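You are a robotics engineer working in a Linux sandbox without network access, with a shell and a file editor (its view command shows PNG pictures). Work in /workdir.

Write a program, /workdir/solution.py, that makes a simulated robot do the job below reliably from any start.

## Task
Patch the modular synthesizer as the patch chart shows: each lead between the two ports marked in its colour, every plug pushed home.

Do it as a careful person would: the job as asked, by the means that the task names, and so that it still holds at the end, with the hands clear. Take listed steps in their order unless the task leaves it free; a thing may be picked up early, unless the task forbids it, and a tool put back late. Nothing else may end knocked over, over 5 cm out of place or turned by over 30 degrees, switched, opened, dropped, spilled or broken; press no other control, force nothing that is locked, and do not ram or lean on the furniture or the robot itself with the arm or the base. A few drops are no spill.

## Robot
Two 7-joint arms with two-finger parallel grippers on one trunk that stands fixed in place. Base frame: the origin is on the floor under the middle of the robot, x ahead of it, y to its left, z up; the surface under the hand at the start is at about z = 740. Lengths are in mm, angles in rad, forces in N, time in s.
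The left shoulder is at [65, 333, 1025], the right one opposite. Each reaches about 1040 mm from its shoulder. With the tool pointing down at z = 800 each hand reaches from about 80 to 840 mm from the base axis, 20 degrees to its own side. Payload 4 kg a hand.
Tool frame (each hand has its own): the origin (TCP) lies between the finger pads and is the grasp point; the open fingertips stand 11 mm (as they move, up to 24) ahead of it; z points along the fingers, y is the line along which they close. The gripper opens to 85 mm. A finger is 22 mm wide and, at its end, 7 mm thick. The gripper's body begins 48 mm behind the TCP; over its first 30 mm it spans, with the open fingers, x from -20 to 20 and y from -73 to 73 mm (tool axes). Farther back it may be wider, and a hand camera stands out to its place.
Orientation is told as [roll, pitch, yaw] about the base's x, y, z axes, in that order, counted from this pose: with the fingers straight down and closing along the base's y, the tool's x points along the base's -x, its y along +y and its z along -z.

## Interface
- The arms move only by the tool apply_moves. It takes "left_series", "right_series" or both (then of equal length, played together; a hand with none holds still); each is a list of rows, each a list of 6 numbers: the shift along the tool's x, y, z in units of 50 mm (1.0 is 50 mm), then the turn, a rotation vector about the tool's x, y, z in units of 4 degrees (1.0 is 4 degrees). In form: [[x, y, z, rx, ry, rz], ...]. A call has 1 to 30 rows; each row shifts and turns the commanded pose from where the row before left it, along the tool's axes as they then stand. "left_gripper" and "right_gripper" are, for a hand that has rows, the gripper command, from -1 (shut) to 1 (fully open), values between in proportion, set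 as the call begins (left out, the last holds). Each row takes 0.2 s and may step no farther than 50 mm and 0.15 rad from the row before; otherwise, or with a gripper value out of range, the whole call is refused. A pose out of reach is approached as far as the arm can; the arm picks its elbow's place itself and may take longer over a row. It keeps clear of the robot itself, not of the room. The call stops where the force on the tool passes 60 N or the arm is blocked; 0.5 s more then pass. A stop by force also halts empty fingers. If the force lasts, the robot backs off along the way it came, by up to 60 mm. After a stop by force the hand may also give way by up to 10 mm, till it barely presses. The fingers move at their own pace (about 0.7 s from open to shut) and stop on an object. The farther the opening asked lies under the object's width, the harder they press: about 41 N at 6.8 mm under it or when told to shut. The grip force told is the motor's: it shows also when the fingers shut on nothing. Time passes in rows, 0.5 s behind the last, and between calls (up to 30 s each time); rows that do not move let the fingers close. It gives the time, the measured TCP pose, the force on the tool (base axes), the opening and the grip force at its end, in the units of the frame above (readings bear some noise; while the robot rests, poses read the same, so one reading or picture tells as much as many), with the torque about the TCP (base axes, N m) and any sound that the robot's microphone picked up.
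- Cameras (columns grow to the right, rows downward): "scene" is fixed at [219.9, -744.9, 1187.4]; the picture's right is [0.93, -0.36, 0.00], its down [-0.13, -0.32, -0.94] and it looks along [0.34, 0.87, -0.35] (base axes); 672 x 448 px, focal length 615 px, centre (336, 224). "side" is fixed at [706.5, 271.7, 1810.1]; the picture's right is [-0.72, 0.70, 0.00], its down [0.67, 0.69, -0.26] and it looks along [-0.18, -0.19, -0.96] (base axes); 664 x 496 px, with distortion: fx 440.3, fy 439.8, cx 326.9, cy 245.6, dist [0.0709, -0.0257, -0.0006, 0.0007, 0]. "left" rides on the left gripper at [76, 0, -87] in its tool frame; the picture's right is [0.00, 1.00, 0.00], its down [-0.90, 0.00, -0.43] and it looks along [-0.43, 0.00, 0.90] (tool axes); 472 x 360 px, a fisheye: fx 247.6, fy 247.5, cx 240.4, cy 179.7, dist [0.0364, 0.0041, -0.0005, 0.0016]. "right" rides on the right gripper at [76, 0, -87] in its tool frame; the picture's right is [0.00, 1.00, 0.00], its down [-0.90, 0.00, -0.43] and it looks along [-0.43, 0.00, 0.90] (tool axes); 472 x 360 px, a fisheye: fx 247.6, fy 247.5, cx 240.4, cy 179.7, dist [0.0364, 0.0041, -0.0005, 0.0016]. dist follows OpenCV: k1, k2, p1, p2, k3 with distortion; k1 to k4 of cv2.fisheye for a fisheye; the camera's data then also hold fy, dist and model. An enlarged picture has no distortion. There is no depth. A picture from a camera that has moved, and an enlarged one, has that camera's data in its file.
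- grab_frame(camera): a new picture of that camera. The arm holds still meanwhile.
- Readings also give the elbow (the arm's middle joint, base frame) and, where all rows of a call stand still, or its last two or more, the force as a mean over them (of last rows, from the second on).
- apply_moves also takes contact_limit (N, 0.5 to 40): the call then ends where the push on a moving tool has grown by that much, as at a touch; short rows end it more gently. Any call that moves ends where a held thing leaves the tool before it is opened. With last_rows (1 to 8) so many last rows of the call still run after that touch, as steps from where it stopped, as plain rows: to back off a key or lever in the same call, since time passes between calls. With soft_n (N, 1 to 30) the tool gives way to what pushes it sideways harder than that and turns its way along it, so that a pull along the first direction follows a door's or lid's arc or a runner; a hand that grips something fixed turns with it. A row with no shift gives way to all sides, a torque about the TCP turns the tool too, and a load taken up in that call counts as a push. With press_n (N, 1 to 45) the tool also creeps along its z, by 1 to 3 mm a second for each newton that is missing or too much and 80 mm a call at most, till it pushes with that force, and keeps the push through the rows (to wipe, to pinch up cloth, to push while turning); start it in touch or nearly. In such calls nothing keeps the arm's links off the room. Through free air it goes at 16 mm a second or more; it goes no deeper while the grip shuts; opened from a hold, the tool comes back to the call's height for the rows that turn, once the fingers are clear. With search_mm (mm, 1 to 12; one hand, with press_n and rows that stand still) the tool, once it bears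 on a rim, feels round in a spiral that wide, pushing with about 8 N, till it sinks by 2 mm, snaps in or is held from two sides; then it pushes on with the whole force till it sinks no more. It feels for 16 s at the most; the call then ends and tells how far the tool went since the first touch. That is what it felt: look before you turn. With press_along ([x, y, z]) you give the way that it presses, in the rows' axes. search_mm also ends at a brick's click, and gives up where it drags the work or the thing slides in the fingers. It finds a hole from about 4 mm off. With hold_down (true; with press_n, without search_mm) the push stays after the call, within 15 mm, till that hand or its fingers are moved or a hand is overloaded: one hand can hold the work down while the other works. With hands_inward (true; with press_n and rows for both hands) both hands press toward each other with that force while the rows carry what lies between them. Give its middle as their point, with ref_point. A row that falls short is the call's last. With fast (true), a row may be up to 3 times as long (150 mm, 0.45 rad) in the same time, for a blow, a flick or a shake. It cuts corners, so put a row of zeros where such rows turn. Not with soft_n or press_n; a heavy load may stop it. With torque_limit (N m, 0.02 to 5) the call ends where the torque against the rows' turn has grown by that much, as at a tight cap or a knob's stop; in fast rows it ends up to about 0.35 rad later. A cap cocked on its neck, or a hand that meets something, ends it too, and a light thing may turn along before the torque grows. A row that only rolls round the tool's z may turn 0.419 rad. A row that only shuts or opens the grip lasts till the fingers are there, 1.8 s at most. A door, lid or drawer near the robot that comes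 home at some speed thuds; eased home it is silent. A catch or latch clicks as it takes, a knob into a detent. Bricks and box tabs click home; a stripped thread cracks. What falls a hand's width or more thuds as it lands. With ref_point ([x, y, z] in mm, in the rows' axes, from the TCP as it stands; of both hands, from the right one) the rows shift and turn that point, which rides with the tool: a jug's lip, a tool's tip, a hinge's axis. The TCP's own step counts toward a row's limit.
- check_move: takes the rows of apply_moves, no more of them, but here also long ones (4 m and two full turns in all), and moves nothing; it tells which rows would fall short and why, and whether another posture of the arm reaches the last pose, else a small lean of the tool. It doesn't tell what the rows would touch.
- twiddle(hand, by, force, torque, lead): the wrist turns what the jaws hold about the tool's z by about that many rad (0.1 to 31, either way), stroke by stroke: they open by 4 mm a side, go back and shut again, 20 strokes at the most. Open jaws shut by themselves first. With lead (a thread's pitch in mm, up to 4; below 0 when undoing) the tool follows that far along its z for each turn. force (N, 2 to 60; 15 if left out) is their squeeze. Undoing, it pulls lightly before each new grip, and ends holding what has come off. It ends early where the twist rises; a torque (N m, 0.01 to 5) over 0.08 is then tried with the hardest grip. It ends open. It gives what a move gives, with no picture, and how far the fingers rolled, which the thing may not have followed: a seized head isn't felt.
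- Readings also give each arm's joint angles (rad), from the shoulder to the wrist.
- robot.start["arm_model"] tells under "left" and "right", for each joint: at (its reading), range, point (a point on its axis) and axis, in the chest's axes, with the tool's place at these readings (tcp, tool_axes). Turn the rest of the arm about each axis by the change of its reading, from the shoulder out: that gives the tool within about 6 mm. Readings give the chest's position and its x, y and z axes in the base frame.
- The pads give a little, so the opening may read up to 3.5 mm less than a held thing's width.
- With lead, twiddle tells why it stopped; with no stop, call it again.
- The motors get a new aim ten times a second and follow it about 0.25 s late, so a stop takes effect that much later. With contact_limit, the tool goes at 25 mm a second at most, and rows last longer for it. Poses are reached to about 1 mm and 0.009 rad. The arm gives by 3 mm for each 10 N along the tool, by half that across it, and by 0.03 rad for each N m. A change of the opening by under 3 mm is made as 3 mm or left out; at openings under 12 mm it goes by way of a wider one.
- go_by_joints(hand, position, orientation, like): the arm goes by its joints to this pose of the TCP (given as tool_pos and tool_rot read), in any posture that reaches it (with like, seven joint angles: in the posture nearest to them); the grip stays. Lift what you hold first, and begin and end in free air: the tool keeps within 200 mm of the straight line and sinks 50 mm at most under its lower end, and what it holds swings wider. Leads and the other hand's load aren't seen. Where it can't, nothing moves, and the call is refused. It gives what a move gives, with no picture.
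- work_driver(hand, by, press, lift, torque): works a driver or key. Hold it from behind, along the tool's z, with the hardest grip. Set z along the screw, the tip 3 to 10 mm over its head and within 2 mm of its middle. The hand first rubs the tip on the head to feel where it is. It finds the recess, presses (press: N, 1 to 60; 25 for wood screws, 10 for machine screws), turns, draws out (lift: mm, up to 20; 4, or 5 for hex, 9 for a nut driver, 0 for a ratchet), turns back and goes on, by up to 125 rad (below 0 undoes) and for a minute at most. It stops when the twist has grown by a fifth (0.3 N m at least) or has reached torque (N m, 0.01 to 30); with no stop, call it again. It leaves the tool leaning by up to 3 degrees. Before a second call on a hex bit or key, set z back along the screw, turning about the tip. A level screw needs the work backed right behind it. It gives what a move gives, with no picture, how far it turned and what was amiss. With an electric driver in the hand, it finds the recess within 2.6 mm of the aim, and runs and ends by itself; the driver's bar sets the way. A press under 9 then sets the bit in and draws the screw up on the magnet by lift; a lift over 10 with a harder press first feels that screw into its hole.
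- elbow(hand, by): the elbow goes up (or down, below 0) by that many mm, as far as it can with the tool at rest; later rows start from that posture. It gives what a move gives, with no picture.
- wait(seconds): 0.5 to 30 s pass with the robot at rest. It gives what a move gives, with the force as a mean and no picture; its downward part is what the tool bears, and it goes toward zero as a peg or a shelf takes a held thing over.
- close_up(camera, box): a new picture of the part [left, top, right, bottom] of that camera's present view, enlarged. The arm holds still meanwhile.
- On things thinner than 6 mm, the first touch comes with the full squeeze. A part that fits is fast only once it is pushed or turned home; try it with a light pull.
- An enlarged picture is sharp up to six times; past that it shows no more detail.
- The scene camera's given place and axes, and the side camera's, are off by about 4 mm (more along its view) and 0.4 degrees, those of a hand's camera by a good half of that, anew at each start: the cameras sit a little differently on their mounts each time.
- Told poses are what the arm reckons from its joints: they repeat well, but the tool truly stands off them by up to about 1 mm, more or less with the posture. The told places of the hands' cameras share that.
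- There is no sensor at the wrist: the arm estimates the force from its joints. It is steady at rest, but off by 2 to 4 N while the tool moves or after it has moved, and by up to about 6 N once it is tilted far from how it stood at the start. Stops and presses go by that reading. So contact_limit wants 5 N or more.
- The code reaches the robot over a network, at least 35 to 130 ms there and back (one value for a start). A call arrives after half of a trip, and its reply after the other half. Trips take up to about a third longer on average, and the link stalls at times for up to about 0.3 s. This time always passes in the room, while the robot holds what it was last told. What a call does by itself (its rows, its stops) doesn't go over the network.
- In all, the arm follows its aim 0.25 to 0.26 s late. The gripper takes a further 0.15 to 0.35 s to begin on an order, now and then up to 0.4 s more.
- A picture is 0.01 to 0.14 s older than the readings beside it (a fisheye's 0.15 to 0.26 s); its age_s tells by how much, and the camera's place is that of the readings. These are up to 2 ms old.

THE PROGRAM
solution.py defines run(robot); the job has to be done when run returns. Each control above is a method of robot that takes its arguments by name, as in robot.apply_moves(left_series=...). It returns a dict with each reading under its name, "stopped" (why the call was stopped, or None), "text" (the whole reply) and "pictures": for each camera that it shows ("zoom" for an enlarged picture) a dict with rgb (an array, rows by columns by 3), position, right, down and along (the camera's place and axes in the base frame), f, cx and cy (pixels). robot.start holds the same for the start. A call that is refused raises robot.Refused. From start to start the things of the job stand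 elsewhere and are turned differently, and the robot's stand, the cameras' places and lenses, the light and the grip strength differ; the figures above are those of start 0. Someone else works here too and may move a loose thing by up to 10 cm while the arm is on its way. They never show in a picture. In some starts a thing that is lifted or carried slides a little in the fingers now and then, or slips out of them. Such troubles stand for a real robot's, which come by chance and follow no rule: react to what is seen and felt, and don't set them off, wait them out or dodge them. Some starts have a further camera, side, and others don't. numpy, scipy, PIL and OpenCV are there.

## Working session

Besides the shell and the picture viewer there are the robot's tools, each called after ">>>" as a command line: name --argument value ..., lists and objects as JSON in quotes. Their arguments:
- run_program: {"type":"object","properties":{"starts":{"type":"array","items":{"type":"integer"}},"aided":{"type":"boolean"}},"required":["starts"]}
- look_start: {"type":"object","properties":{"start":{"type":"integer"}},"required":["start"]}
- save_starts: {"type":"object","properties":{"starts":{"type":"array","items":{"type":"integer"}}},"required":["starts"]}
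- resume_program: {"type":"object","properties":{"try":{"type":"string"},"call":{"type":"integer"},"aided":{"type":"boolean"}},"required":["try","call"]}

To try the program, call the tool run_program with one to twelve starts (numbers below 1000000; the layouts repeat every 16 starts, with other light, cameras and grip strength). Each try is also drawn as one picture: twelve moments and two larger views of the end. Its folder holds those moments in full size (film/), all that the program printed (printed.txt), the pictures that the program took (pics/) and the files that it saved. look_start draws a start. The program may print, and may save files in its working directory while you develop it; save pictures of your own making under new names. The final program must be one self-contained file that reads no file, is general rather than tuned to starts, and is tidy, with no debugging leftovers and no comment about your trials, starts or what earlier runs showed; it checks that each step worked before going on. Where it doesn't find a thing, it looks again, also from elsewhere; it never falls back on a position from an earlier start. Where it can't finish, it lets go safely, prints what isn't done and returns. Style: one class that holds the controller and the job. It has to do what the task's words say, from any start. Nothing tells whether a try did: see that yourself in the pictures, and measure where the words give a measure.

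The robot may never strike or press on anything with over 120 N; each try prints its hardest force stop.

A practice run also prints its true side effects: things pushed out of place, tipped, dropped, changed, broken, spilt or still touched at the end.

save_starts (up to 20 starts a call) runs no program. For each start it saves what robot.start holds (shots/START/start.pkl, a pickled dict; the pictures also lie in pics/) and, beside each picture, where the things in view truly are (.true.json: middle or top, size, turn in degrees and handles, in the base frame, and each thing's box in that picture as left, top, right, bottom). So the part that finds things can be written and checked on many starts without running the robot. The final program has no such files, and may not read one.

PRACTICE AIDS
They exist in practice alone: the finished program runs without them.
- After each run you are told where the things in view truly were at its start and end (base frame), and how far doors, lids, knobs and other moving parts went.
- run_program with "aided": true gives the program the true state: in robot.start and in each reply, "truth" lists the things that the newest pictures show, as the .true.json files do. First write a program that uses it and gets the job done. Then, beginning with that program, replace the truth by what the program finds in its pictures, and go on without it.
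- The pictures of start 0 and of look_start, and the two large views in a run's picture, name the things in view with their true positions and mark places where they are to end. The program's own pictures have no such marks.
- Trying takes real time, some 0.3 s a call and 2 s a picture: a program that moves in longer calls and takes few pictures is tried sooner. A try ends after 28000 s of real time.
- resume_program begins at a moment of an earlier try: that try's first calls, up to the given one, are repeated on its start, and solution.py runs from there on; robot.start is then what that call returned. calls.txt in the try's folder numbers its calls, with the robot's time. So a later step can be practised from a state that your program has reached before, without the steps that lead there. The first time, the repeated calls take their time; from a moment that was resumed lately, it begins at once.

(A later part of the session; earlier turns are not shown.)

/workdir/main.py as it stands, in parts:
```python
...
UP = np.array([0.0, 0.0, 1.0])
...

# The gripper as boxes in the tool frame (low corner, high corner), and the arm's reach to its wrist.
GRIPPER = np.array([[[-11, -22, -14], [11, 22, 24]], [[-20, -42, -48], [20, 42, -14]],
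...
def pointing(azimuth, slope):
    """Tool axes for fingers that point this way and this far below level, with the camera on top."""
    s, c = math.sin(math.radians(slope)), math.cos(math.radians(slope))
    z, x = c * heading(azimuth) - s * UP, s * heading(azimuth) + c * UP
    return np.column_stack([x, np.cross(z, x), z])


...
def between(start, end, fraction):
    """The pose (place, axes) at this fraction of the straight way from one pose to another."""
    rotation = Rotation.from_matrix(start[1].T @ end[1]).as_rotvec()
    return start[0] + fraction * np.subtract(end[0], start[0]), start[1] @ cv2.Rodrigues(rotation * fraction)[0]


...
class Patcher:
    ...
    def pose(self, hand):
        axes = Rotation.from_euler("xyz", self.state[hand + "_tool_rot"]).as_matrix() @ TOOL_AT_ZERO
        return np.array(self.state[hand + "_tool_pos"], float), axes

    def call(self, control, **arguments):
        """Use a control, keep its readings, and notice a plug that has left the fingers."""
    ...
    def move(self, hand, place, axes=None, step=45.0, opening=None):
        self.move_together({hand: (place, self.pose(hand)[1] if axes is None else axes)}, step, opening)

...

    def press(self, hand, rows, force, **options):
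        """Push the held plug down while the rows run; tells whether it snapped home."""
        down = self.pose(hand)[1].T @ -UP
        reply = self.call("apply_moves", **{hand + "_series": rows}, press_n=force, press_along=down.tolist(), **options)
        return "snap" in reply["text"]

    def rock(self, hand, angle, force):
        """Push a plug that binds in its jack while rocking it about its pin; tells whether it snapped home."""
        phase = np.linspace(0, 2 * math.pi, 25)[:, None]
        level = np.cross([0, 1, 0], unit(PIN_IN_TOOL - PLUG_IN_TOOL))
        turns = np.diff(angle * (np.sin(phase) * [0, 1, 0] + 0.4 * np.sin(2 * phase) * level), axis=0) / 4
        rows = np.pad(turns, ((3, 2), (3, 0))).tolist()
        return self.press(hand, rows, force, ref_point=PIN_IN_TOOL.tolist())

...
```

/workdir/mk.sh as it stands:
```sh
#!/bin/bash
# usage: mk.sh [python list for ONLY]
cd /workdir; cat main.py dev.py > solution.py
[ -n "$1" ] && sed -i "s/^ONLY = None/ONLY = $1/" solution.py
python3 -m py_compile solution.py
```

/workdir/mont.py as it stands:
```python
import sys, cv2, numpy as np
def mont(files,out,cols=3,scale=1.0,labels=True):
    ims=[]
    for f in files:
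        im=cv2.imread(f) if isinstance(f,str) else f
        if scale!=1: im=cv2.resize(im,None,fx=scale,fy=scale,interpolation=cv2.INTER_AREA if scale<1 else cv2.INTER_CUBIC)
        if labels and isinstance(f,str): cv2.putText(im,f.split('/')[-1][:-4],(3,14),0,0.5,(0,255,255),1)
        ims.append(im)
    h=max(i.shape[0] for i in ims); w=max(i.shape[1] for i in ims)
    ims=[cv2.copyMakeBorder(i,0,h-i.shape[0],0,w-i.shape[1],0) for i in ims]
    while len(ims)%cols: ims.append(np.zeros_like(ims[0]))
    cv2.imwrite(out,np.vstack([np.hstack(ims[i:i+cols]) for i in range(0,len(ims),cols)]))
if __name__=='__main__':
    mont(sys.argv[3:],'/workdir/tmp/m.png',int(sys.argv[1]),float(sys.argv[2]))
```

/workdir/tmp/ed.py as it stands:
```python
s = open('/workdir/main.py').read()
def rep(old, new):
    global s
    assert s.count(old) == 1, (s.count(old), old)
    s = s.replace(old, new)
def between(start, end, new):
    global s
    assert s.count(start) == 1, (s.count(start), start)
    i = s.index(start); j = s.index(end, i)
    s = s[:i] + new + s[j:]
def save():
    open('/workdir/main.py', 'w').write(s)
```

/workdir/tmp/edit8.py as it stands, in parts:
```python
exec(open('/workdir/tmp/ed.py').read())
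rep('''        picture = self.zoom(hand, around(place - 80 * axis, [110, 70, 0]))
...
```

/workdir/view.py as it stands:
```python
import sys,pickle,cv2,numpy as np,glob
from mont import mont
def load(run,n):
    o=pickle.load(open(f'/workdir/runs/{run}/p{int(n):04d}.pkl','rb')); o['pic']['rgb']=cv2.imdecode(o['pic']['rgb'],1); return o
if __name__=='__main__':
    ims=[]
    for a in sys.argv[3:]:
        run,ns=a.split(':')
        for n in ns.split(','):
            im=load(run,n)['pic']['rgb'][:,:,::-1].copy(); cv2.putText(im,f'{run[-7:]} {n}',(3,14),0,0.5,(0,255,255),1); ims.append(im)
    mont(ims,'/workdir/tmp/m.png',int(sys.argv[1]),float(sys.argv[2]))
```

```bash
cd /workdir/runs/032_start134 && awk '/dangling/{exit} {print}' log.txt | grep -E '^##|close_up|grab|stopped' | sed 's/ q\[[^]]*\] el\[[^]]*\]//g' | cut -c1-120 | head -90
```

```text
## STEP black {'left': None, 'right': None}
2 grab_frame {'camera': 'left'}
## wall 498.0362822604453 394.0 card [920.8  77.2 880.8]
## lying black 290 0.68 [628.4 469.2 744.6] no truth;
3 close_up {'camera': 'left', 'box': [183, 129, 300, 228]}
## lying black 60 0.65 [625.  468.6 744.6] no truth;
5 close_up {'camera': 'left', 'box': [80, 16, 279, 207]}
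## lying black 100 0.66 [624.1 470.  744.6] no truth; 0.57 [641.4 469.3 744.6] no truth;
## grasp c88.9 NO draw None [641.4 469.3] lean[-23. -18.]
7 close_up {'camera': 'left', 'box': [175, 132, 329, 223]}
11 t921 apply |l n23 [715.4 481.2 788.8] w0.0 F[-0.  0. -1.] stopped in row 21 (left hand): the force on the tool change
12 t922 apply |l n8 [715.3 481.2 789. ] w0.0 F[-1.  0. -2.] stopped in row 5 (left hand): the force on the tool changed 
15 t927 apply |l n17 [715.4 479.1 761.5] w0.0 F[1. 2. 1.] stopped in row 11 (left hand): the force on the tool changed b
16 t929 apply |l n9 [715.2 479.  761.5] w0.0 F[1. 1. 1.] stopped in row 5 (left hand): the force on the tool changed by 
## touch -2.2
## TROUBLE the black lead lay out of the fingers' reach
## STEP black {'left': None, 'right': None}
24 grab_frame {'camera': 'left'}
## wall 496.0362822604453 392.0 card [920.8  77.2 880.8]
27 grab_frame {'camera': 'right'}
## lying black 290 0.49 [ 592.4 -312.4  744.6] no truth; 0.47 [ 669.4 -313.5  744.6] no truth;
28 close_up {'camera': 'right', 'box': [160, 159, 271, 249]}
29 close_up {'camera': 'right', 'box': [207, 159, 318, 249]}
32 grab_frame {'camera': 'left'}
35 grab_frame {'camera': 'right'}
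38 grab_frame {'camera': 'left'}
## lying black 290 0.72 [579.7 449.4 744.6] no truth; 0.71 [897.8 466.6 744.6] no truth;
39 close_up {'camera': 'left', 'box': [59, 0, 179, 127]}
## lying black 60 0.86 [579.4 449.9 744.6] no truth;
40 close_up {'camera': 'left', 'box': [274, 0, 384, 109]}
## lying black 60 0.85 [899.3 466.9 744.6] no truth;
42 close_up {'camera': 'left', 'box': [92, 20, 296, 210]}
## lying black 100 0.76 [579.4 450.3 744.6] no truth;
## grasp c26.1 NO draw None [579.4 450.3] lean[ 16. -19.]
44 close_up {'camera': 'left', 'box': [162, 126, 317, 216]}
48 t1010 apply |l n23 [654.3 481.2 789.6] w0.0 F[-0.  0.  0.] stopped in row 21 (left hand): the force on the tool chang
49 t1011 apply |l n6 [654.5 481.2 789.7] w0.0 F[1. 0. 0.] stopped in row 5 (left hand): the force on the tool changed by
52 t1016 apply |l n17 [654.  479.  761.8] w0.0 F[-0. -0.  1.] stopped in row 11 (left hand): the force on the tool chang
53 t1018 apply |l n9 [653.9 478.8 761.9] w0.0 F[-1. -1.  2.] stopped in row 4 (left hand): the force on the tool changed
## touch -2.0
## TROUBLE the black lead lay out of the fingers' reach
## STEP black {'left': None, 'right': None}
61 grab_frame {'camera': 'left'}
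## wall 498.0362822604453 394.0 card [920.8  77.2 880.8]
## lying black 290 0.61 [847.9 460.3 744.6] no truth; 0.57 [535.1 481.9 744.6] no truth;
62 close_up {'camera': 'left', 'box': [63, 125, 170, 224]}
## lying black 60 0.76 [847.1 460.3 744.6] no truth;
63 close_up {'camera': 'left', 'box': [242, 137, 354, 235]}
## lying black 60 0.68 [532.7 482.2 744.6] no truth;
65 close_up {'camera': 'left', 'box': [64, 14, 299, 245]}
## lying black 100 0.55 [532.4 483.3 744.6] no truth;
## grasp c96.3 NO draw [ 47.7 -36.3  -0. ] [616.8 458.4] lean[ 23. -13.]
67 close_up {'camera': 'left', 'box': [162, 126, 317, 216]}
71 t1060 apply |l n23 [601.3 481.4 789.7] w0.0 F[-1. -1. -1.] stopped in row 19 (left hand): the force on the tool chang
72 t1062 apply |l n8 [601.2 481.4 789.9] w0.0 F[-0. -0. -1.] stopped in row 4 (left hand): the force on the tool changed
75 t1067 apply |l n17 [601.2 479.5 761.7] w0.0 F[ 0. -0.  1.] stopped in row 11 (left hand): the force on the tool chang
76 t1068 apply |l n9 [601.3 479.4 761.7] w0.0 F[ 0. -0.  0.] stopped in row 4 (left hand): the force on the tool changed
## touch -2.1
## TROUBLE the black lead lay out of the fingers' reach
## STEP black {'left': None, 'right': None}
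84 grab_frame {'camera': 'left'}
## wall 497.0362822604453 393.0 card [920.8  77.2 880.8]
## lying black 290 0.77 [539.  331.5 744.6] no truth;
85 close_up {'camera': 'left', 'box': [241, 33, 362, 155]}
## lying black 60 0.80 [536.4 332.3 744.6] no truth;
87 close_up {'camera': 'left', 'box': [130, 0, 363, 224]}
## lying black 100 0.68 [535.1 332.9 744.6] no truth;
## grasp c0.5 draw None [535.1 332.9] lean[0. 0.]
89 close_up {'camera': 'left', 'box': [154, 58, 339, 234]}
## lying black 20 0.65 [535.  333.1 744.6] no truth;
## grasp c6.6 draw None [535.  333.1] lean[0. 0.]
92 t1103 apply |l n17 [535.4 333.4 763.8] w17.9 F[ 1.  1. -1.] stopped in row 12 (left hand): the force on the tool chan
93 t1105 apply |l n9 [535.4 333.3 763.8] w17.9 F[1. 2. 1.] stopped in row 4 (left hand): the force on the tool changed b
## touch -0.4
## STEP black {'left': 'across', 'right': None}
102 close_up {'camera': 'right', 'box': [234, 19, 402, 162]}
104 close_up {'camera': 'right', 'box': [75, 21, 244, 163]}
```

```bash
cd /workdir && python3 view.py 4 0.8 032_start134:7,24,38,44,61,67,84,87
```

```text
(no output)
```

View /workdir/tmp/m.png

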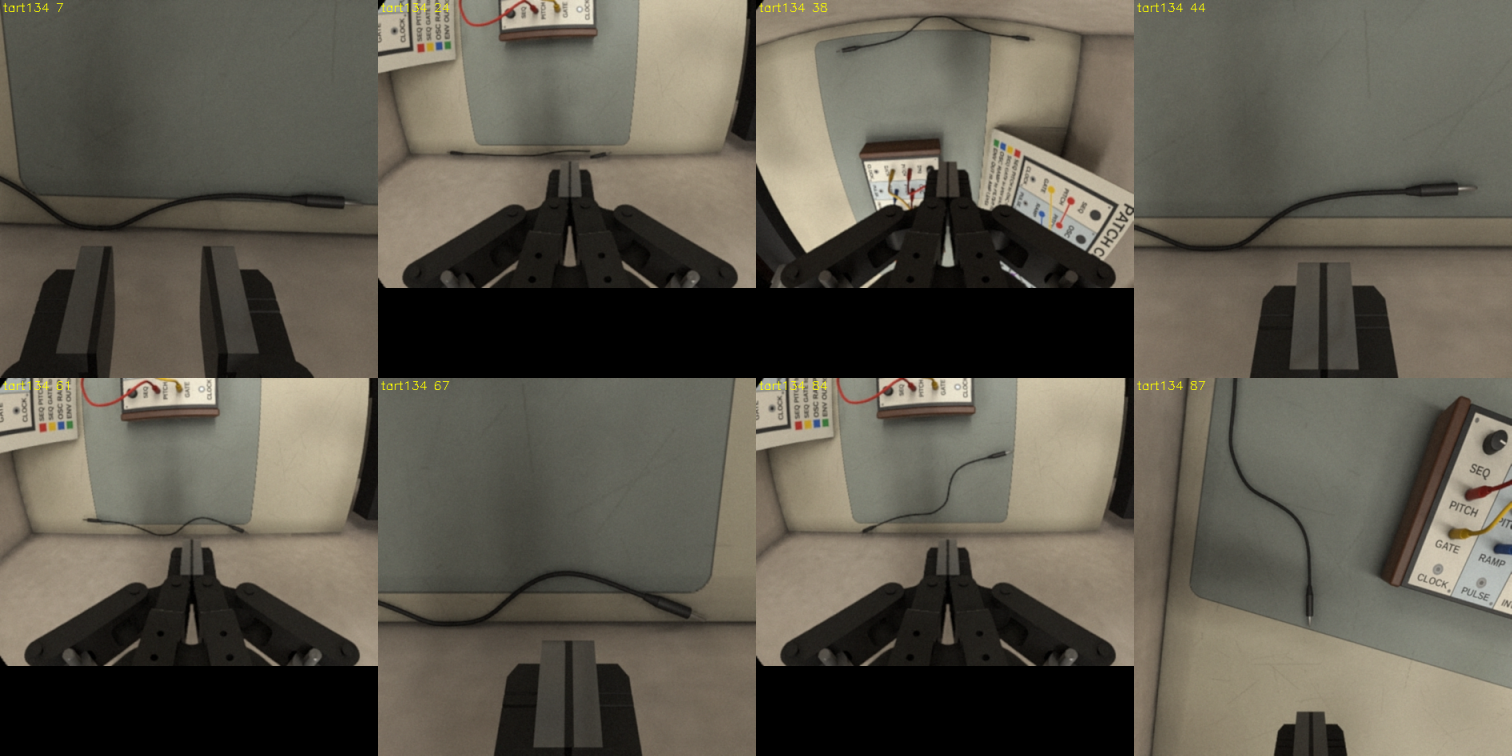

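```bash
cd /workdir/runs; grep -h TROUBLE 02[3-7]*/log.txt 03[01]*/log.txt | sed -E 's/(red|yellow|blue|green|orange|purple|black) /X /; s/\(.*//' | cut -c1-90 | sort | uniq -c | sort -rn | head -24; echo; grep -H '## register' 0[23]*/log.txt | awk '$6=="None" || $6>6 {print $1,$3,$4,$5,$6}' | head -20; echo; for r in 031* 030*; do echo -n "$r: "; grep '## ahead' $r/log.txt | awk '$5=="true"{printf "%s(%s) ", $6, $8}'; echo; done
```

```text
     43 ## TROUBLE the X lead is no longer where it was
     16 ## TROUBLE the X plug on the table was missed
     14 ## TROUBLE the X plug did not go home
     12 ## TROUBLE the X lead lay out of the fingers' reach
     12 ## TROUBLE go_by_joints was refused: it found no way there; nothing moved
     10 ## TROUBLE the X lead was not found on the table
     10 ## TROUBLE a move was stopped: stopped in row 3 
      7 ## TROUBLE the X plug does not hang still
      6 ## TROUBLE apply_moves was refused: row 23 steps farther than a row can; nothing moved
      4 ## TROUBLE the lead slipped out of the right hand
      4 ## TROUBLE a move was stopped: stopped in row 4 
      3 ## TROUBLE no X plug was seen dangling
      2 ## TROUBLE the fingers came down on something beside the X lead
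      2 ## TROUBLE apply_moves was refused: row 25 steps farther than a row can; nothing moved
      2 ## TROUBLE a move was stopped: stopped in row 2 
      1 ## TROUBLE the right arm was stopped: stopped 
      1 ## TROUBLE the plug in the jack was missed
      1 ## TROUBLE the left arm was stopped: stopped 
      1 ## TROUBLE the lead slipped out of the left hand
      1 ## TROUBLE the X plug does not stand home in its jack
      1 ## TROUBLE apply_moves was refused: row 19 steps farther than a row can; nothing moved
      1 ## TROUBLE apply_moves was refused: row 12 steps farther than a row can; nothing moved
      1 ## TROUBLE apply_moves was refused: row 11 steps farther than a row can; nothing moved
      1 ## TROUBLE apply_moves was refused: row 10 steps farther than a row can; nothing moved

022_start0/log.txt:## left (0, 0) 7.9
022_start0/log.txt:## right (1, 0) 7.7
022_start0/log.txt:## left (0, 1) 7.8
022_start0/log.txt:## right (2, 0) 7.8
022_start0/log.txt:## right (3, 0) 6.5
022_start0/log.txt:## right (5, 1) 6.4
022_start0/log.txt:## right (4, 1) 6.5

031_start129: -0.5(-1.0) 0.1(-1.2) -0.3(-0.6) 0.5(-1.3) -0.1(-1.3) -0.2(-0.8) -1.0(-0.8) -0.8(0.5) -0.5(-1.9) 0.7(-2.2) 
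031_start130: -1.0(-1.7) 0.1(-1.9) -1.8(-0.5) 0.2(-2.5) -0.9(-0.2) -1.1(-2.1) 0.0(-0.6) -0.0(-1.7) -0.2(-0.9) 0.3(-3.6) 
031_start131: -1.1(-1.9) -1.3(-1.0) -0.3(-2.5) -1.0(-1.8) -0.1(-2.3) -1.3(-0.5) 0.4(-0.1) -0.6(-0.9) -0.8(-2.3) 0.6(-4.3) 
031_start132: 0.6(0.7) 0.0(-1.5) 0.2(0.0) -0.7(-0.8) 1.4(0.3) -0.3(-1.7) 1.2(-0.4) -1.4(-2.8) 1.0(-0.4) 1.0(-2.7) 
031_start134: 0.2(-1.2) 0.2(-1.3) -0.8(-1.4) 0.5(-1.5) -0.2(-0.5) 0.2(-2.4) -0.6(-0.7) -1.6(-0.5) -0.7(1.0) -0.1(-1.9) 
031_start141: -1.0(-2.3) -1.1(-2.9) 1.3(-4.2) -1.2(-2.4) 0.3(-3.6) -1.9(-0.3) 0.2(-1.9) 0.4(-2.6) 0.1(-3.6) -2.0(-1.9) 
031_start142: -1.3(-0.2) -1.3(-0.7) -0.8(0.3) 0.5(-1.8) -1.1(-1.0) -0.7(0.1) -0.2(-1.3) -1.5(-0.2) -2.0(-1.4) 0.3(-1.2) 
031_start143: 0.1(-1.2) -0.1(-2.2) -0.7(-0.9) -0.0(-1.1) 1.1(-2.8) -1.3(-0.8) 0.9(-2.0) 0.2(-0.7) -0.3(-2.5) -0.5(-2.0) 
030_start122: -0.3(-0.9) -0.7(-0.7) -1.4(-1.0) 0.6(-2.6) -1.0(-1.3) -0.1(-1.2) -0.4(-0.2) 1.1(0.3) -0.4(-1.3) 0.4(-2.3) 
030_start123: -3.0(1.5) -0.6(-2.0) -0.7(-1.2) -0.2(-1.5) -0.3(0.2) -0.6(-2.3) -0.7(-0.6) 0.8(-1.7) -0.4(-0.3) -0.5(-2.3) 
030_start124: 2.2(-5.3) -0.4(-0.8) -1.2(-0.8) -0.1(0.1) 0.9(-1.6) 0.3(0.3) -0.5(-1.4) 0.3(1.0) 0.1(-1.0) 1.1(-2.2) 
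030_start126: -0.5(-1.3) 0.3(-2.0) -0.7(-0.9) -0.4(-0.8) 0.1(-2.6) -1.2(0.3) -0.2(-0.7) -1.3(-1.2) -1.3(1.0) -1.3(-1.2) 
```

```bash
cd /workdir && ./mk.sh
```

```text
(no output)
```

>>> run_program --starts '[2000,2005,2007,2008,2009,2010,2012,2014]' --aided false

```text
start 2000: the program ran to its end; ended at 1105 s after 582 calls; force stops 0; side effects: none; picture: runs/033_start2000/film.png
truly, at the start (base frame, mm): red lead middle [454.0, 420.0, 742.0]; red plug middle [481.0, 329.0, 744.0], turned 65.0 degrees; red plug middle [516.0, 348.0, 744.0], turned 172.0 degrees; yellow lead middle [516.0, -204.0, 742.0]; yellow plug middle [447.0, -138.0, 744.0], turned -171.0 degrees; yellow plug middle [480.0, -116.0, 744.0], turned 61.0 degrees; blue lead middle [588.0, 416.0, 742.0]; blue plug middle [570.0, 322.0, 744.0], turned 38.0 degrees; blue plug middle [610.0, 323.0, 744.0], turned 145.0 degrees; green lead middle [624.0, -214.0, 742.0]; green plug middle [604.0, -120.0, 744.0], turned 155.0 degrees; green plug middle [644.0, -120.0, 744.0], turned 27.0 degrees; orange lead middle [664.0, 402.0, 742.0]; orange plug middle [644.0, 309.0, 744.0], turned 43.0 degrees; orange plug middle [684.0, 309.0, 744.0], turned 136.0 degrees; purple lead middle [750.0, -247.0, 742.0]
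truly, at the end (base frame, mm): red lead middle [659.0, 184.0, 874.0]; red plug middle [627.0, 212.0, 801.0], turned -161.0 degrees; red plug middle [620.0, 164.0, 801.0], turned 161.0 degrees; yellow lead middle [637.0, 168.0, 874.0]; yellow plug middle [612.0, 117.0, 801.0], turned -34.0 degrees; yellow plug middle [594.0, 217.0, 801.0], turned 3.0 degrees; blue lead middle [630.0, 121.0, 874.0]; blue plug middle [587.0, 169.0, 801.0], turned -147.0 degrees; blue plug middle [605.0, 69.0, 801.0], turned 161.0 degrees; green lead middle [606.0, 71.0, 876.0]; green plug middle [566.0, 27.0, 801.0], turned -37.0 degrees; green plug middle [580.0, 122.0, 801.0], turned 7.0 degrees; orange lead middle [604.0, 67.0, 868.0]; orange plug middle [540.0, 79.0, 801.0], turned -159.0 degrees; orange plug middle [598.0, 22.0, 801.0], turned -177.0 degrees; purple lead middle [607.0, 29.0, 832.0]
All leads are patched.
seated 14 sim 1105.0 real 1486

start 2005: the program ran to its end; ended at 1067 s after 567 calls; force stops 0; side effects: none; picture: runs/033_start2005/film.png
truly, at the start (base frame, mm): red lead middle [503.0, 412.0, 742.0]; red plug middle [487.0, 318.0, 744.0], turned 39.0 degrees; red plug middle [527.0, 320.0, 744.0], turned 147.0 degrees; yellow lead middle [419.0, -101.0, 742.0]; yellow plug middle [423.0, -5.0, 744.0], turned 141.0 degrees; yellow plug middle [461.0, -15.0, 744.0], turned 12.0 degrees; blue lead middle [443.0, 294.0, 742.0]; blue plug middle [457.0, 200.0, 744.0], turned 57.0 degrees; blue plug middle [494.0, 214.0, 744.0], turned 164.0 degrees; green lead middle [598.0, -231.0, 742.0]; green plug middle [605.0, -135.0, 744.0], turned 139.0 degrees; green plug middle [644.0, -146.0, 744.0], turned 10.0 degrees;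 orange lead middle [660.0, 406.0, 742.0]; orange plug middle [639.0, 312.0, 744.0], turned 36.0 degrees; orange plug middle [679.0, 312.0, 744.0], turned 143.0 degrees; purple lead middle [696.0, -265.0, 742.0]
truly, at the end (base frame, mm): red lead middle [670.0, 198.0, 880.0]; red plug middle [643.0, 165.0, 801.0], turned -144.0 degrees; red plug middle [639.0, 213.0, 801.0], turned 132.0 degrees; yellow lead middle [658.0, 173.0, 875.0]; yellow plug middle [646.0, 118.0, 801.0], turned -24.0 degrees; yellow plug middle [606.0, 211.0, 801.0], turned 15.0 degrees; blue lead middle [661.0, 128.0, 875.0]; blue plug middle [610.0, 163.0, 801.0], turned -139.0 degrees; blue plug middle [649.0, 70.0, 801.0], turned 173.0 degrees; green lead middle [648.0, 71.0, 878.0]; green plug middle [620.0, 20.0, 801.0], turned -24.0 degrees; green plug middle [613.0, 115.0, 801.0], turned 14.0 degrees; orange lead middle [647.0, 69.0, 868.0]; orange plug middle [584.0, 65.0, 801.0], turned -148.0 degrees; orange plug middle [653.0, 22.0, 801.0], turned -161.0 degrees; purple lead middle [660.0, 33.0, 838.0]
All leads are patched.
seated 14 sim 1067.5 real 1444

start 2007: the program ran to its end; ended at 1107 s after 578 calls; force stops 0; side effects: none; picture: runs/033_start2007/film.png
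truly, at the start (base frame, mm): red lead middle [398.0, 342.0, 742.0]; red plug middle [402.0, 247.0, 744.0], turned 51.0 degrees; red plug middle [441.0, 257.0, 744.0], turned 158.0 degrees; yellow lead middle [551.0, -252.0, 742.0]; yellow plug middle [516.0, -163.0, 744.0], turned 164.0 degrees; yellow plug middle [556.0, -157.0, 744.0], turned 35.0 degrees; blue lead middle [543.0, 416.0, 742.0]; blue plug middle [552.0, 321.0, 744.0], turned 54.0 degrees; blue plug middle [590.0, 333.0, 744.0], turned 162.0 degrees; green lead middle [613.0, -217.0, 742.0]; green plug middle [604.0, -122.0, 744.0], turned 148.0 degrees; green plug middle [644.0, -127.0, 744.0], turned 20.0 degrees; orange lead middle [661.0, 413.0, 742.0]; orange plug middle [651.0, 318.0, 744.0], turned 42.0 degrees; orange plug middle [691.0, 322.0, 744.0], turned 150.0 degrees; purple lead middle [693.0, -224.0, 742.0]
truly, at the end (base frame, mm): red lead middle [657.0, 186.0, 874.0]; red plug middle [624.0, 215.0, 801.0], turned -163.0 degrees; red plug middle [618.0, 167.0, 801.0], turned 162.0 degrees; yellow lead middle [628.0, 170.0, 882.0]; yellow plug middle [591.0, 219.0, 801.0], turned -36.0 degrees; yellow plug middle [612.0, 119.0, 801.0], turned 41.0 degrees; blue lead middle [623.0, 123.0, 881.0]; blue plug middle [585.0, 171.0, 801.0], turned -154.0 degrees; blue plug middle [606.0, 72.0, 801.0], turned 163.0 degrees; green lead middle [605.0, 76.0, 878.0]; green plug middle [568.0, 28.0, 801.0], turned -36.0 degrees; green plug middle [579.0, 124.0, 800.0], turned 6.0 degrees; orange lead middle [603.0, 68.0, 872.0]; orange plug middle [541.0, 80.0, 801.0], turned -163.0 degrees; orange plug middle [600.0, 24.0, 801.0], turned -169.0 degrees; purple lead middle [608.0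, 30.0, 832.0]
All leads are patched.
seated 14 sim 1107.4 real 1467

start 2008: the program ran to its end; ended at 1103 s after 575 calls; force stops 0; side effects: none; picture: runs/033_start2008/film.png
truly, at the start (base frame, mm): red lead middle [475.0, 307.0, 742.0]; red plug middle [418.0, 230.0, 744.0], turned 12.0 degrees; red plug middle [454.0, 213.0, 744.0], turned 119.0 degrees; yellow lead middle [385.0, -105.0, 742.0]; yellow plug middle [412.0, -13.0, 744.0], turned 126.0 degrees; yellow plug middle [447.0, -32.0, 744.0], turned -2.0 degrees; blue lead middle [602.0, 395.0, 742.0]; blue plug middle [567.0, 307.0, 744.0], turned 26.0 degrees; blue plug middle [606.0, 300.0, 744.0], turned 134.0 degrees; green lead middle [629.0, -241.0, 742.0]; green plug middle [613.0, -147.0, 744.0], turned 153.0 degrees; green plug middle [653.0, -148.0, 744.0], turned 24.0 degrees; orange lead middle [684.0, 386.0, 742.0]; orange plug middle [642.0, 300.0, 744.0], turned 23.0 degrees; orange plug middle [681.0, 291.0, 744.0], turned 130.0 degrees; purple lead middle [699.0, -216.0, 742.0]
truly, at the end (base frame, mm): red lead middle [646.0, 182.0, 872.0]; red plug middle [608.0, 204.0, 801.0], turned -150.0 degrees; red plug middle [610.0, 156.0, 801.0], turned 171.0 degrees; yellow lead middle [627.0, 163.0, 874.0]; yellow plug middle [612.0, 108.0, 801.0], turned -26.0 degrees; yellow plug middle [575.0, 203.0, 800.0], turned 17.0 degrees; blue lead middle [629.0, 116.0, 874.0]; blue plug middle [577.0, 155.0, 801.0], turned -134.0 degrees; blue plug middle [614.0, 60.0, 801.0], turned 168.0 degrees; green lead middle [613.0, 62.0, 878.0]; green plug middle [584.0, 11.0, 801.0], turned -22.0 degrees; green plug middle [579.0, 107.0, 801.0], turned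 11.0 degrees; orange lead middle [612.0, 60.0, 867.0]; orange plug middle [549.0, 57.0, 801.0], turned -151.0 degrees; orange plug middle [617.0, 12.0, 801.0], turned -163.0 degrees; purple lead middle [624.0, 20.0, 833.0]
All leads are patched.
seated 14 sim 1103.1 real 1498

start 2009: the program ran to its end; ended at 1079 s after 590 calls; force stops 0; side effects: none; picture: runs/033_start2009/film.png
truly, at the start (base frame, mm): red lead middle [543.0, 526.0, 742.0]; red plug middle [539.0, 430.0, 744.0], turned 46.0 degrees; red plug middle [579.0, 437.0, 744.0], turned 154.0 degrees; yellow lead middle [605.0, -53.0, 745.0]; yellow plug middle [543.0, 18.0, 744.0], turned 34.0 degrees; yellow plug middle [578.0, 37.0, 744.0], turned 32.0 degrees; blue lead middle [491.0, 377.0, 742.0]; blue plug middle [514.0, 284.0, 744.0], turned 62.0 degrees; blue plug middle [550.0, 302.0, 744.0], turned 170.0 degrees; green lead middle [636.0, -157.0, 742.0]; green plug middle [654.0, -64.0, 744.0], turned 121.0 degrees; green plug middle [691.0, -80.0, 744.0], turned -2.0 degrees; orange lead middle [698.0, 501.0, 742.0]; orange plug middle [688.0, 406.0, 744.0], turned 27.0 degrees; orange plug middle [728.0, 411.0, 744.0], turned 162.0 degrees; purple lead middle [797.0, -117.0, 742.0]
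truly, at the end (base frame, mm): red lead middle [751.0, 284.0, 876.0]; red plug middle [717.0, 305.0, 801.0], turned -150.0 degrees; red plug middle [718.0, 257.0, 801.0], turned 170.0 degrees; yellow lead middle [735.0, 264.0, 872.0]; yellow plug middle [719.0, 209.0, 801.0], turned -19.0 degrees; yellow plug middle [684.0, 304.0, 801.0], turned -7.0 degrees; blue lead middle [726.0, 214.0, 882.0]; blue plug middle [720.0, 161.0, 801.0], turned -150.0 degrees; blue plug middle [685.0, 256.0, 801.0], turned 146.0 degrees; green lead middle [702.0, 161.0, 888.0]; green plug middle [686.0, 208.0, 801.0], turned -28.0 degrees; green plug middle [688.0, 112.0, 801.0], turned 48.0 degrees; orange lead middle [716.0, 159.0, 872.0]; orange plug middle [654.0, 159.0, 801.0], turned -155.0 degrees; orange plug middle [721.0, 113.0, 801.0], turned -164.0 degrees; purple lead middle [729.0, 120.0, 834.0]
All leads are patched.
seated 14 sim 1078.7 real 1492

start 2010: the program ran to its end; ended at 1305 s after 662 calls; force stops 0; side effects: none; picture: runs/033_start2010/film.png
truly, at the start (base frame, mm): red lead middle [577.0, 380.0, 742.0]; red plug middle [505.0, 318.0, 744.0], turned -2.0 degrees; red plug middle [537.0, 294.0, 744.0], turned 114.0 degrees; yellow lead middle [553.0, -147.0, 742.0]; yellow plug middle [529.0, -55.0, 744.0], turned 157.0 degrees; yellow plug middle [569.0, -53.0, 744.0], turned 29.0 degrees; blue lead middle [626.0, 406.0, 744.0]; blue plug middle [606.0, 312.0, 745.0], turned -18.0 degrees; blue plug middle [645.0, 313.0, 744.0], turned 1.0 degrees; green lead middle [681.0, -231.0, 742.0]; green plug middle [654.0, -139.0, 744.0], turned 134.0 degrees; green plug middle [694.0, -136.0, 744.0], turned 60.0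 degrees; orange lead middle [740.0, 404.0, 742.0]; orange plug middle [700.0, 318.0, 744.0], turned 5.0 degrees; orange plug middle [739.0, 309.0, 744.0], turned 134.0 degrees; purple lead middle [716.0, -256.0, 744.0]
truly, at the end (base frame, mm): red lead middle [749.0, 199.0, 876.0]; red plug middle [712.0, 214.0, 801.0], turned -141.0 degrees; red plug middle [720.0, 166.0, 801.0], turned 176.0 degrees; yellow lead middle [721.0, 170.0, 887.0]; yellow plug middle [679.0, 208.0, 801.0], turned -21.0 degrees; yellow plug middle [729.0, 119.0, 801.0], turned 61.0 degrees; blue lead middle [734.0, 123.0, 883.0]; blue plug middle [737.0, 72.0, 801.0], turned -156.0 degrees; blue plug middle [688.0, 161.0, 801.0], turned 161.0 degrees; green lead middle [736.0, 75.0, 877.0]; green plug middle [713.0, 19.0, 801.0], turned -14.0 degrees; green plug middle [696.0, 114.0, 800.0], turned 20.0 degrees; orange lead middle [735.0, 67.0, 872.0]; orange plug middle [672.0, 61.0, 801.0], turned -152.0 degrees; orange plug middle [746.0, 25.0, 801.0], turned -156.0 degrees; purple lead middle [755.0, 34.0, 851.0]
Trouble: the blue lead is no longer where it was.
Trouble: the blue lead lay out of the fingers' reach.
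Trouble: the blue lead lay out of the fingers' reach.
Trouble: the black lead is no longer where it was.
All leads are patched.
seated 14 sim 1304.9 real 1768

start 2012: the program ran to its end; ended at 1106 s after 570 calls; force stops 0; side effects: none; picture: runs/033_start2012/film.png
truly, at the start (base frame, mm): red lead middle [467.0, 415.0, 742.0]; red plug middle [452.0, 321.0, 744.0], turned 39.0 degrees; red plug middle [492.0, 323.0, 744.0], turned 147.0 degrees; yellow lead middle [527.0, -167.0, 742.0]; yellow plug middle [542.0, -73.0, 744.0], turned 134.0 degrees; yellow plug middle [579.0, -87.0, 744.0], turned 6.0 degrees; blue lead middle [611.0, 434.0, 742.0]; blue plug middle [572.0, 347.0, 744.0], turned 24.0 degrees; blue plug middle [611.0, 339.0, 744.0], turned 132.0 degrees; green lead middle [700.0, -183.0, 742.0]; green plug middle [655.0, -98.0, 744.0], turned 171.0 degrees; green plug middle [693.0, -87.0, 744.0], turned 43.0 degrees; orange lead middle [710.0, 466.0, 743.0]; orange plug middle [681.0, 373.0, 744.0], turned 174.0 degrees; orange plug middle [721.0, 372.0, 744.0], turned 173.0 degrees; purple lead middle [780.0, -168.0, 742.0]
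truly, at the end (base frame, mm): red lead middle [688.0, 234.0, 881.0]; red plug middle [658.0, 203.0, 803.0], turned -153.0 degrees; red plug middle [659.0, 251.0, 801.0], turned 132.0 degrees; yellow lead middle [674.0, 209.0, 875.0]; yellow plug middle [657.0, 155.0, 801.0], turned -29.0 degrees; yellow plug middle [626.0, 252.0, 801.0], turned 10.0 degrees; blue lead middle [674.0, 162.0, 875.0]; blue plug middle [625.0, 204.0, 801.0], turned -143.0 degrees; blue plug middle [656.0, 107.0, 801.0], turned 167.0 degrees; green lead middle [656.0, 109.0, 877.0]; green plug middle [623.0, 60.0, 801.0], turned -24.0 degrees; green plug middle [624.0, 156.0, 801.0], turned 8.0 degrees; orange lead middle [654.0, 108.0, 868.0]; orange plug middle [590.0, 109.0, 801.0], turned -147.0 degrees; orange plug middle [655.0, 59.0, 801.0], turned -168.0 degrees; purple lead middle [663.0, 66.0, 833.0]
All leads are patched.
seated 14 sim 1105.6 real 1461

start 2014: the program ran to its end; ended at 1091 s after 573 calls; force stops 0; side effects: none; picture: runs/033_start2014/film.png
truly, at the start (base frame, mm): red lead middle [495.0, 397.0, 742.0]; red plug middle [491.0, 301.0, 744.0], turned 45.0 degrees; red plug middle [530.0, 308.0, 744.0], turned 153.0 degrees; yellow lead middle [458.0, -169.0, 742.0]; yellow plug middle [446.0, -74.0, 744.0], turned 150.0 degrees; yellow plug middle [486.0, -78.0, 744.0], turned 21.0 degrees; blue lead middle [450.0, 327.0, 742.0]; blue plug middle [433.0, 233.0, 744.0], turned 38.0 degrees; blue plug middle [473.0, 234.0, 744.0], turned 146.0 degrees; green lead middle [624.0, -216.0, 742.0]; green plug middle [596.0, -124.0, 744.0], turned 132.0 degrees; green plug middle [636.0, -121.0, 744.0], turned 25.0 degrees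; orange lead middle [657.0, 408.0, 743.0]; orange plug middle [621.0, 319.0, 744.0], turned 166.0 degrees; orange plug middle [660.0, 314.0, 745.0], turned -173.0 degrees; purple lead middle [675.0, -231.0, 744.0]
truly, at the end (base frame, mm): red lead middle [684.0, 195.0, 881.0]; red plug middle [657.0, 164.0, 801.0], turned -148.0 degrees; red plug middle [654.0, 212.0, 801.0], turned 132.0 degrees; yellow lead middle [663.0, 168.0, 884.0]; yellow plug middle [621.0, 210.0, 801.0], turned -30.0 degrees; yellow plug middle [660.0, 116.0, 801.0], turned 59.0 degrees; blue lead middle [667.0, 123.0, 883.0]; blue plug middle [624.0, 162.0, 801.0], turned -143.0 degrees; blue plug middle [663.0, 68.0, 801.0], turned 179.0 degrees; green lead middle [658.0, 71.0, 881.0]; green plug middle [633.0, 18.0, 801.0], turned -24.0 degrees; green plug middle [627.0, 114.0, 801.0], turned 17.0 degrees; orange lead middle [659.0, 64.0, 873.0]; orange plug middle [597.0, 64.0, 800.0], turned -152.0 degrees; orange plug middle [666.0, 20.0, 801.0], turned -163.0 degrees; purple lead middle [672.0, 27.0, 833.0]
All leads are patched.
seated 14 sim 1090.6 real 1496
```

```bash
cd /workdir/runs/033_start2012; awk '/STEP yellow/{exit} {print}' log.txt | awk '/## azimuth/{f=1} f' | sed 's/ q\[[^]]*\] el\[[^]]*\]//g' | cut -c1-260 | head -52; grep 'standing (1, 0)' log.txt; cd ..; grep -h '## press' 033*/log.txt 031*/log.txt | awk '{z=$NF; gsub(/\]/,"",z); if (z=="") {z=$(NF-1)}; print z}' | sort -n | awk '{a[NR]=$1} END{print NR, a[1],a[int(NR*.05)],a[int(NR/2)],a[int(NR*.95)],a[NR-3],a[NR-2],a[NR-1],a[NR]}'
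```

```text
## azimuth -10
84 t154 apply |l n4 [646.4 254.5 859.6] w8.8 F[-4.  3. -1.] 
85 close_up {'camera': 'left', 'box': [180, 165, 309, 294]}
## ahead red 0.5
86 t156 apply |l n3 [648.4 254.1 841.8] w8.8 F[-2.  3.  2.] 
87 t160 apply |l n5 [647.3 253.7 813. ] w8.8 F[-2.  2.  0.] the left tool went since the first touch: [-0.7, 0.7, -16.1] / heard: snap / stopped in row 5 (left hand): it sank and bears again, or is held from two sides; the commanded pose is now the measured on
88 t161 wait 
## press 30 search True off [-0.  -0.2 -6.6]
89 t163 apply |l n1 [647.3 253.7 813. ] w20.1 F[-3.  2.  1.] 
90 t164 apply |l n4 [617.5 260.1 859.2] w20.1 F[-2.  4. -2.] 
91 t165 go_by |l n0 [578.7 267.2 895.1] w20.1 F[-1.  3. -2.] MARGIN j4 0.10 
92 close_up {'camera': 'left', 'box': [194, 124, 291, 229]}
## standing (0, 0) red 0.78 -0.5 1.0
## STEP red {'left': None, 'right': 'upright'}
93 t168 go_by |l n0 [533.8 303.6 956.1] w20.1 F[-3.  2. -3.] MARGIN j4 0.08 
94 t170 go_by |l n0 [514.  319.1 982.3] w20.1 F[-2.  2. -3.] MARGIN j4 0.11 
95 t175 go_by |l n0 [ 449.8  370.2 1070.5] w20.1 F[ 1. -1. -3.] 
96 t178 go_by |r n0 [588.2 147.1 894.6] w8.8 F[-0.  1.  2.] 
97 t180 go_by |r n0 [577.5 190.2 894. ] w8.8 F[-2.  1.  1.] 
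98 close_up {'camera': 'right', 'box': [141, 156, 403, 296]}
## register right (1, 0) 1.5 [658.  204.3 789.3] [ 0.1 -0. ]
99 t181 go_by |r n0 [616.1 197.8 859.3] w8.8 F[-0.  2. -0.] 
## azimuth 10
100 t183 apply |r n4 [644.8 202.3 859.1] w8.8 F[-1.  2. -0.] 
101 close_up {'camera': 'right', 'box': [172, 167, 298, 293]}
## ahead red 0.25
102 t184 apply |r n3 [646.  202.2 841.2] w8.8 F[-2. -1.  1.] 
103 t188 apply |r n5 [644.5 202.  813.1] w8.8 F[ 0.  2. -4.] the right tool went since the first touch: [-1.5, -0.2, -18.9] / heard: snap / stopped in row 5 (right hand): it sank and bears again, or is held from two sides; the commanded pose is now the measure
104 t190 wait 
## press 30 search True off [-0.6 -0.3 -3.4]
105 t191 apply |r n1 [644.9 202.2 816.4] w19.7 F[-1.  1.  1.] 
106 t193 apply |r n4 [615.7 197.7 860.5] w19.7 F[-1.  2.  0.] 
107 t194 go_by |r n0 [575.5 191.7 894.1] w19.7 F[-1.  3.  1.] 
108 close_up {'camera': 'right', 'box': [190, 124, 284, 227]}
## standing (1, 0) red 0.63 2.5 1.0
## standing (1, 0) red 0.63 2.5 1.0
## standing (1, 0) red 0.68 2.5 1.0
## standing (1, 0) red 0.43 12.0 0.4
## standing (1, 0) red 0.38 3.5 1.0
## standing (1, 0) red 0.54 5.0 0.93
229 -7.3 -6.9 -1.2 0.3 3.1 3.5 4.9 5.3
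```

```bash
cd /workdir/tmp && cat > p1.py <<'EOF'
import re,glob,numpy as np
R=[]
for f in sorted(glob.glob('/workdir/runs/03[013]*/log.txt')):
    L=open(f).read().split('\n')
    for i,l in enumerate(L):
        if 'heard: snap' in l or ('snap' in l and 'apply' in l):
            m=re.search(r'\[\s*([-\d.]+)\s+([-\d.]+)\s+([-\d.]+)\s*\] w([\d.]+) F\[\s*([-\d.]+)\s+([-\d.]+)\s+([-\d.]+)\s*\]',l)
            nx=[x for x in L[i+1:i+5] if 'apply' in x][0]
            m2=re.search(r'\[\s*([-\d.]+)\s+([-\d.]+)\s+([-\d.]+)\s*\] w([\d.]+) F\[\s*([-\d.]+)\s+([-\d.]+)\s+([-\d.]+)\s*\]',nx)
            off=re.search(r'off \[(.*)\]',[x for x in L[i+1:i+5] if '## press' in x][0])[1].split()
            st=[x for x in L[i+1:i+14] if '## standing' in x][0].split()
            went=re.search(r'touch: \[(.*?)\]',l)
            R.append((f.split('/')[-2],l.split()[0],float(m2[3])-float(m[3]),float(m[7]),float(m2[7]),float(off[2]),float(st[5]),float(st[6]),float(went[1].split(',')[2]) if went else 0,st[4],l.split('stopped')[-1][24:70]))
d=np.array([r[2:9] for r in R]); print(len(R))
for k,n in enumerate('rise_after Fz Fz_open off score standrise went'.split()): print(n,np.percentile(d[:,k],[0,1,5,25,50,75,95,99,100]).round(1))
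for r in R:
    if r[2]>0.8 or r[7]>=2 or r[5]>2.5: print(*[round(x,1) if isinstance(x,float) else x for x in r])
import collections; print(collections.Counter(r[-1] for r in R))
print(np.histogram(d[:,3],np.arange(-8,7))[0])
EOF
python3 p1.py
```

```text
278
rise_after [-1.4 -1.3 -1.1 -0.2 -0.1  0.   0.1  0.6  3.3]
Fz [-4.  -3.2 -2.   0.   1.   2.   4.  22.  22. ]
Fz_open [-3.  -2.2 -1.1  0.  -0.   1.   3.1  4.2  6. ]
off [-7.5 -7.3 -6.9 -2.2 -1.2 -0.7  0.1  0.6  0.9]
score [0.1 0.3 0.5 0.6 0.7 0.8 0.8 0.8 0.8]
standrise [-3.  -3.  -2.5 -1.  -0.5  0.5  2.5  4.7 13.5]
went [-20.9 -19.6 -17.3 -13.8 -11.8 -10.5 -10.1   0.    0. ]
030_start122 315 -0.4 -0.0 -1.0 -2.4 0.6 4.5 -11.1 purple t sank and bears again, or is held from two si
030_start123 314 0.1 -1.0 -1.0 -2.5 0.6 3.5 -10.5 purple t sank and bears again, or is held from two si
030_start124 383 1.2 -4.0 -1.0 -6.6 0.8 0.5 -15.7 orange t sank and bears again, or is held from two si
030_start124 570 1.5 -4.0 2.0 -4.3 0.5 -3.0 -15.8 black it sank and bears again, or is held from two s
030_start126 307 0.0 1.0 0.0 -2.5 0.7 2.0 -10.5 purple t sank and bears again, or is held from two si
031_start131 161 -0.1 0.0 -1.0 -1.2 0.7 2.0 -10.3 yellow t sank and bears again, or is held from two si
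031_start132 310 0.0 5.0 4.0 -6.4 0.7 2.5 -15.4 purple t sank and bears again, or is held from two si
031_start134 309 0.0 -0.0 -1.0 -1.1 0.6 2.0 -12.0 purple t sank and bears again, or is held from two si
031_start141 315 0.0 1.0 1.0 -0.7 0.7 2.5 -12.6 purple t sank and bears again, or is held from two si
031_start143 325 0.0 1.0 -0.0 -6.2 0.7 4.0 -16.4 purple t sank and bears again, or is held from two si
033_start2000 159 0.0 2.0 2.0 -2.4 0.7 2.0 -13.6 yellow t sank and bears again, or is held from two si
033_start2000 308 0.0 4.0 4.0 -0.3 0.6 5.5 -13.8 purple t sank and bears again, or is held from two si
033_start2000 386 -0.2 5.0 3.0 -2.9 0.8 3.5 -14.2 orange t sank and bears again, or is held from two si
033_start2000 460 -0.1 2.0 2.0 -0.9 0.6 4.5 -13.8 green t sank and bears again, or is held from two si
033_start2007 308 -0.1 2.0 2.0 -2.2 0.6 4.0 -14.1 purple t sank and bears again, or is held from two si
033_start2007 459 0.0 2.0 2.0 -0.5 0.6 4.5 -13.5 green t sank and bears again, or is held from two si
033_start2008 159 -0.1 0.0 -1.0 -2.5 0.5 3.0 -10.3 yellow t sank and bears again, or is held from two si
033_start2008 309 -0.1 -1.0 -0.0 -0.9 0.6 3.5 -13.4 purple t sank and bears again, or is held from two si
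033_start2008 459 0.0 -1.0 -0.0 -0.5 0.6 2.0 -13.5 green t sank and bears again, or is held from two si
033_start2009 320 -0.7 2.0 -1.0 -0.8 0.6 2.5 -13.6 purple t sank and bears again, or is held from two si
033_start2010 104 -0.2 22.0 -2.0 -0.6 0.2 13.5 0 red 08.5 162.7 819. ] w8.8 F[-8. -8. 22.] q[ 0.9  
033_start2012 103 3.3 -4.0 1.0 -3.4 0.6 2.5 -18.9 red it sank and bears again, or is held from two s
033_start2012 310 -0.1 1.0 1.0 -6.4 0.7 2.5 -15.8 purple t sank and bears again, or is held from two si
033_start2012 471 0.4 -3.0 1.0 -3.5 0.6 2.0 -14.0 green it sank and bears again, or is held from two s
033_start2014 310 -0.1 1.0 1.0 -0.8 0.6 6.0 -13.9 purple t sank and bears again, or is held from two si
033_start2014 473 0.0 -2.0 -2.0 0.3 0.7 2.0 -13.4 green it sank and bears again, or is held from two s
Counter({'t sank and bears again, or is held from two si': 138, 'it sank and bears again, or is held from two s': 135, '1.5 212.7 817.4] w8.8 F[-9.  1. 22.] q[ 0.5  0': 1, '669.  -41.2 816.3] w8.8 F[-11.  -6.  22.] q[ 0': 1, '721.8  53.  816.6] w8.9 F[-9. -6. 22.] q[ 0.3 ': 1, '08.5 162.7 819. ] w8.8 F[-8. -8. 22.] q[ 0.9  ': 1, '47.7 113.3 817.3] w8.9 F[-8. -4. 21.] q[ 1.   ': 1})
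[ 9 29  3  3  7 28 86 92 21  0  0  0  0  0]
```

```bash
cd /workdir && cp main.py tmp/main_033.py && cat > tmp/edit9.py <<'EOF'
exec(open('/workdir/tmp/ed.py').read())
between('''    def press(self''','''    def rock(self''','''    def press(self, hand, rows, force, **options):
        """Push the held plug down while the rows run; tells whether it snapped home. If so, the hand goes on
        bearing on it, so that it cannot draw the plug up again before it lets go."""
        axes = self.pose(hand)[1]
        reply = self.call("apply_moves", **{hand + "_series": rows}, press_n=force, press_along=(axes.T @ -UP).tolist(),
                          **options)
        if "snap" not in reply["text"]:
            return False
        self.move(hand, reply[hand + "_tool_pos"] + axes @ (GIVE * (axes.T @ -UP)) * BEARING, step=3)
        return True

''')
rep('''# The gripper as boxes''','''# How far the arm gives along the tool's axes for each newton, and the force with which it bears on a seated plug.
GIVE, BEARING = np.array([0.15, 0.15, 0.3]), 18.0

# The gripper as boxes''')
save()
EOF
python3 tmp/edit9.py; python3 -c "
from main import *
a=pointing(0,36); print(a@(GIVE*(a.T@-UP))*BEARING)"
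cd runs/033_start2010; awk '/STEP blue/{f=1} /dangling/{if(f) exit} f' log.txt | grep -E '^##' | cut -c1-110 | head -40;  awk '/STEP black/{f=1} /dangling/{if(f) exit} f' log.txt | grep -E '^##' | cut -c1-110 | head -20
```

```text
[ 1.2839263   0.         -3.63282706]
## STEP blue {'left': None, 'right': None}
## TROUBLE the blue lead is no longer where it was
## STEP blue {'left': None, 'right': None}
## wall 498.59527418749065 407.0 card [922.   98.4 882.9]
## lying blue 290 0.63 [493.8 455.  744.8] no truth; 0.56 [714.7 464.5 744.8] no truth;
## lying blue 60 0.91 [491.9 455.6 744.8] no truth;
## lying blue 100 0.85 [493.2 454.  744.8] no truth;
## grasp c29.9 NO draw None [493.2 454. ] lean[ 23. -18.]
## touch 5.0
## touch -2.1
## TROUBLE the blue lead lay out of the fingers' reach
## STEP blue {'left': None, 'right': None}
## wall 497.59527418749065 406.0 card [922.   98.4 882.9]
## lying blue 290 0.60 [779.2 470.9 744.8] no truth; 0.45 [712.6 466.9 744.8] no truth;
## lying blue 60 0.90 [778.6 473.4 744.8] no truth;
## lying blue 60 0.88 [778.2 473.4 744.8] no truth;
## lying blue 100 0.75 [779.6 460.4 744.8] no truth;
## grasp c78.1 NO draw None [779.6 460.4] lean[ 0. 20.]
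## touch 4.9
## touch 2.1
## TROUBLE the blue lead lay out of the fingers' reach
## STEP blue {'left': None, 'right': None}
## wall 498.59527418749065 407.0 card [922.   98.4 882.9]
## lying blue 290 0.60 [474.  461.3 744.8] no truth; 0.56 [778.6 357.8 744.8] no truth;
## lying blue 60 0.90 [472.5 462.5 744.8] no truth;
## lying blue 60 0.92 [777.6 358.5 744.8] no truth;
## lying blue 100 0.83 [779.4 360.3 744.8] no truth;
## grasp c1.4 draw None [779.4 360.3] lean[-8.  0.]
## lying blue 20 0.90 [777.9 360.2 744.8] no truth;
## grasp c18.7 draw None [777.9 360.2] lean[-8. -0.]
## touch -0.3
## STEP blue {'left': 'across', 'right': None}
## STEP black {'left': None, 'right': None}
## TROUBLE the black lead is no longer where it was
## STEP black {'left': None, 'right': None}
## wall 499.46810345813265 408.0 card [922.   98.4 882.9]
## lying black 290 0.71 [652.4 296.8 744.8] no truth; 0.66 [969.7 318.6 744.8] no truth;
## lying black 60 0.79 [650.1 297.5 744.8] no truth;
## lying black 60 0.87 [970.2 319.8 744.8] no truth;
## lying black 100 0.75 [651.4 295.8 744.8] no truth;
## grasp c3.0 draw None [651.4 295.8] lean[16.  8.]
## lying black 20 0.71 [651.3 296.4 744.8] no truth;
## grasp c8.7 draw None [651.3 296.4] lean[16.  8.]
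## touch -0.8
## STEP black {'left': 'across', 'right': None}
```

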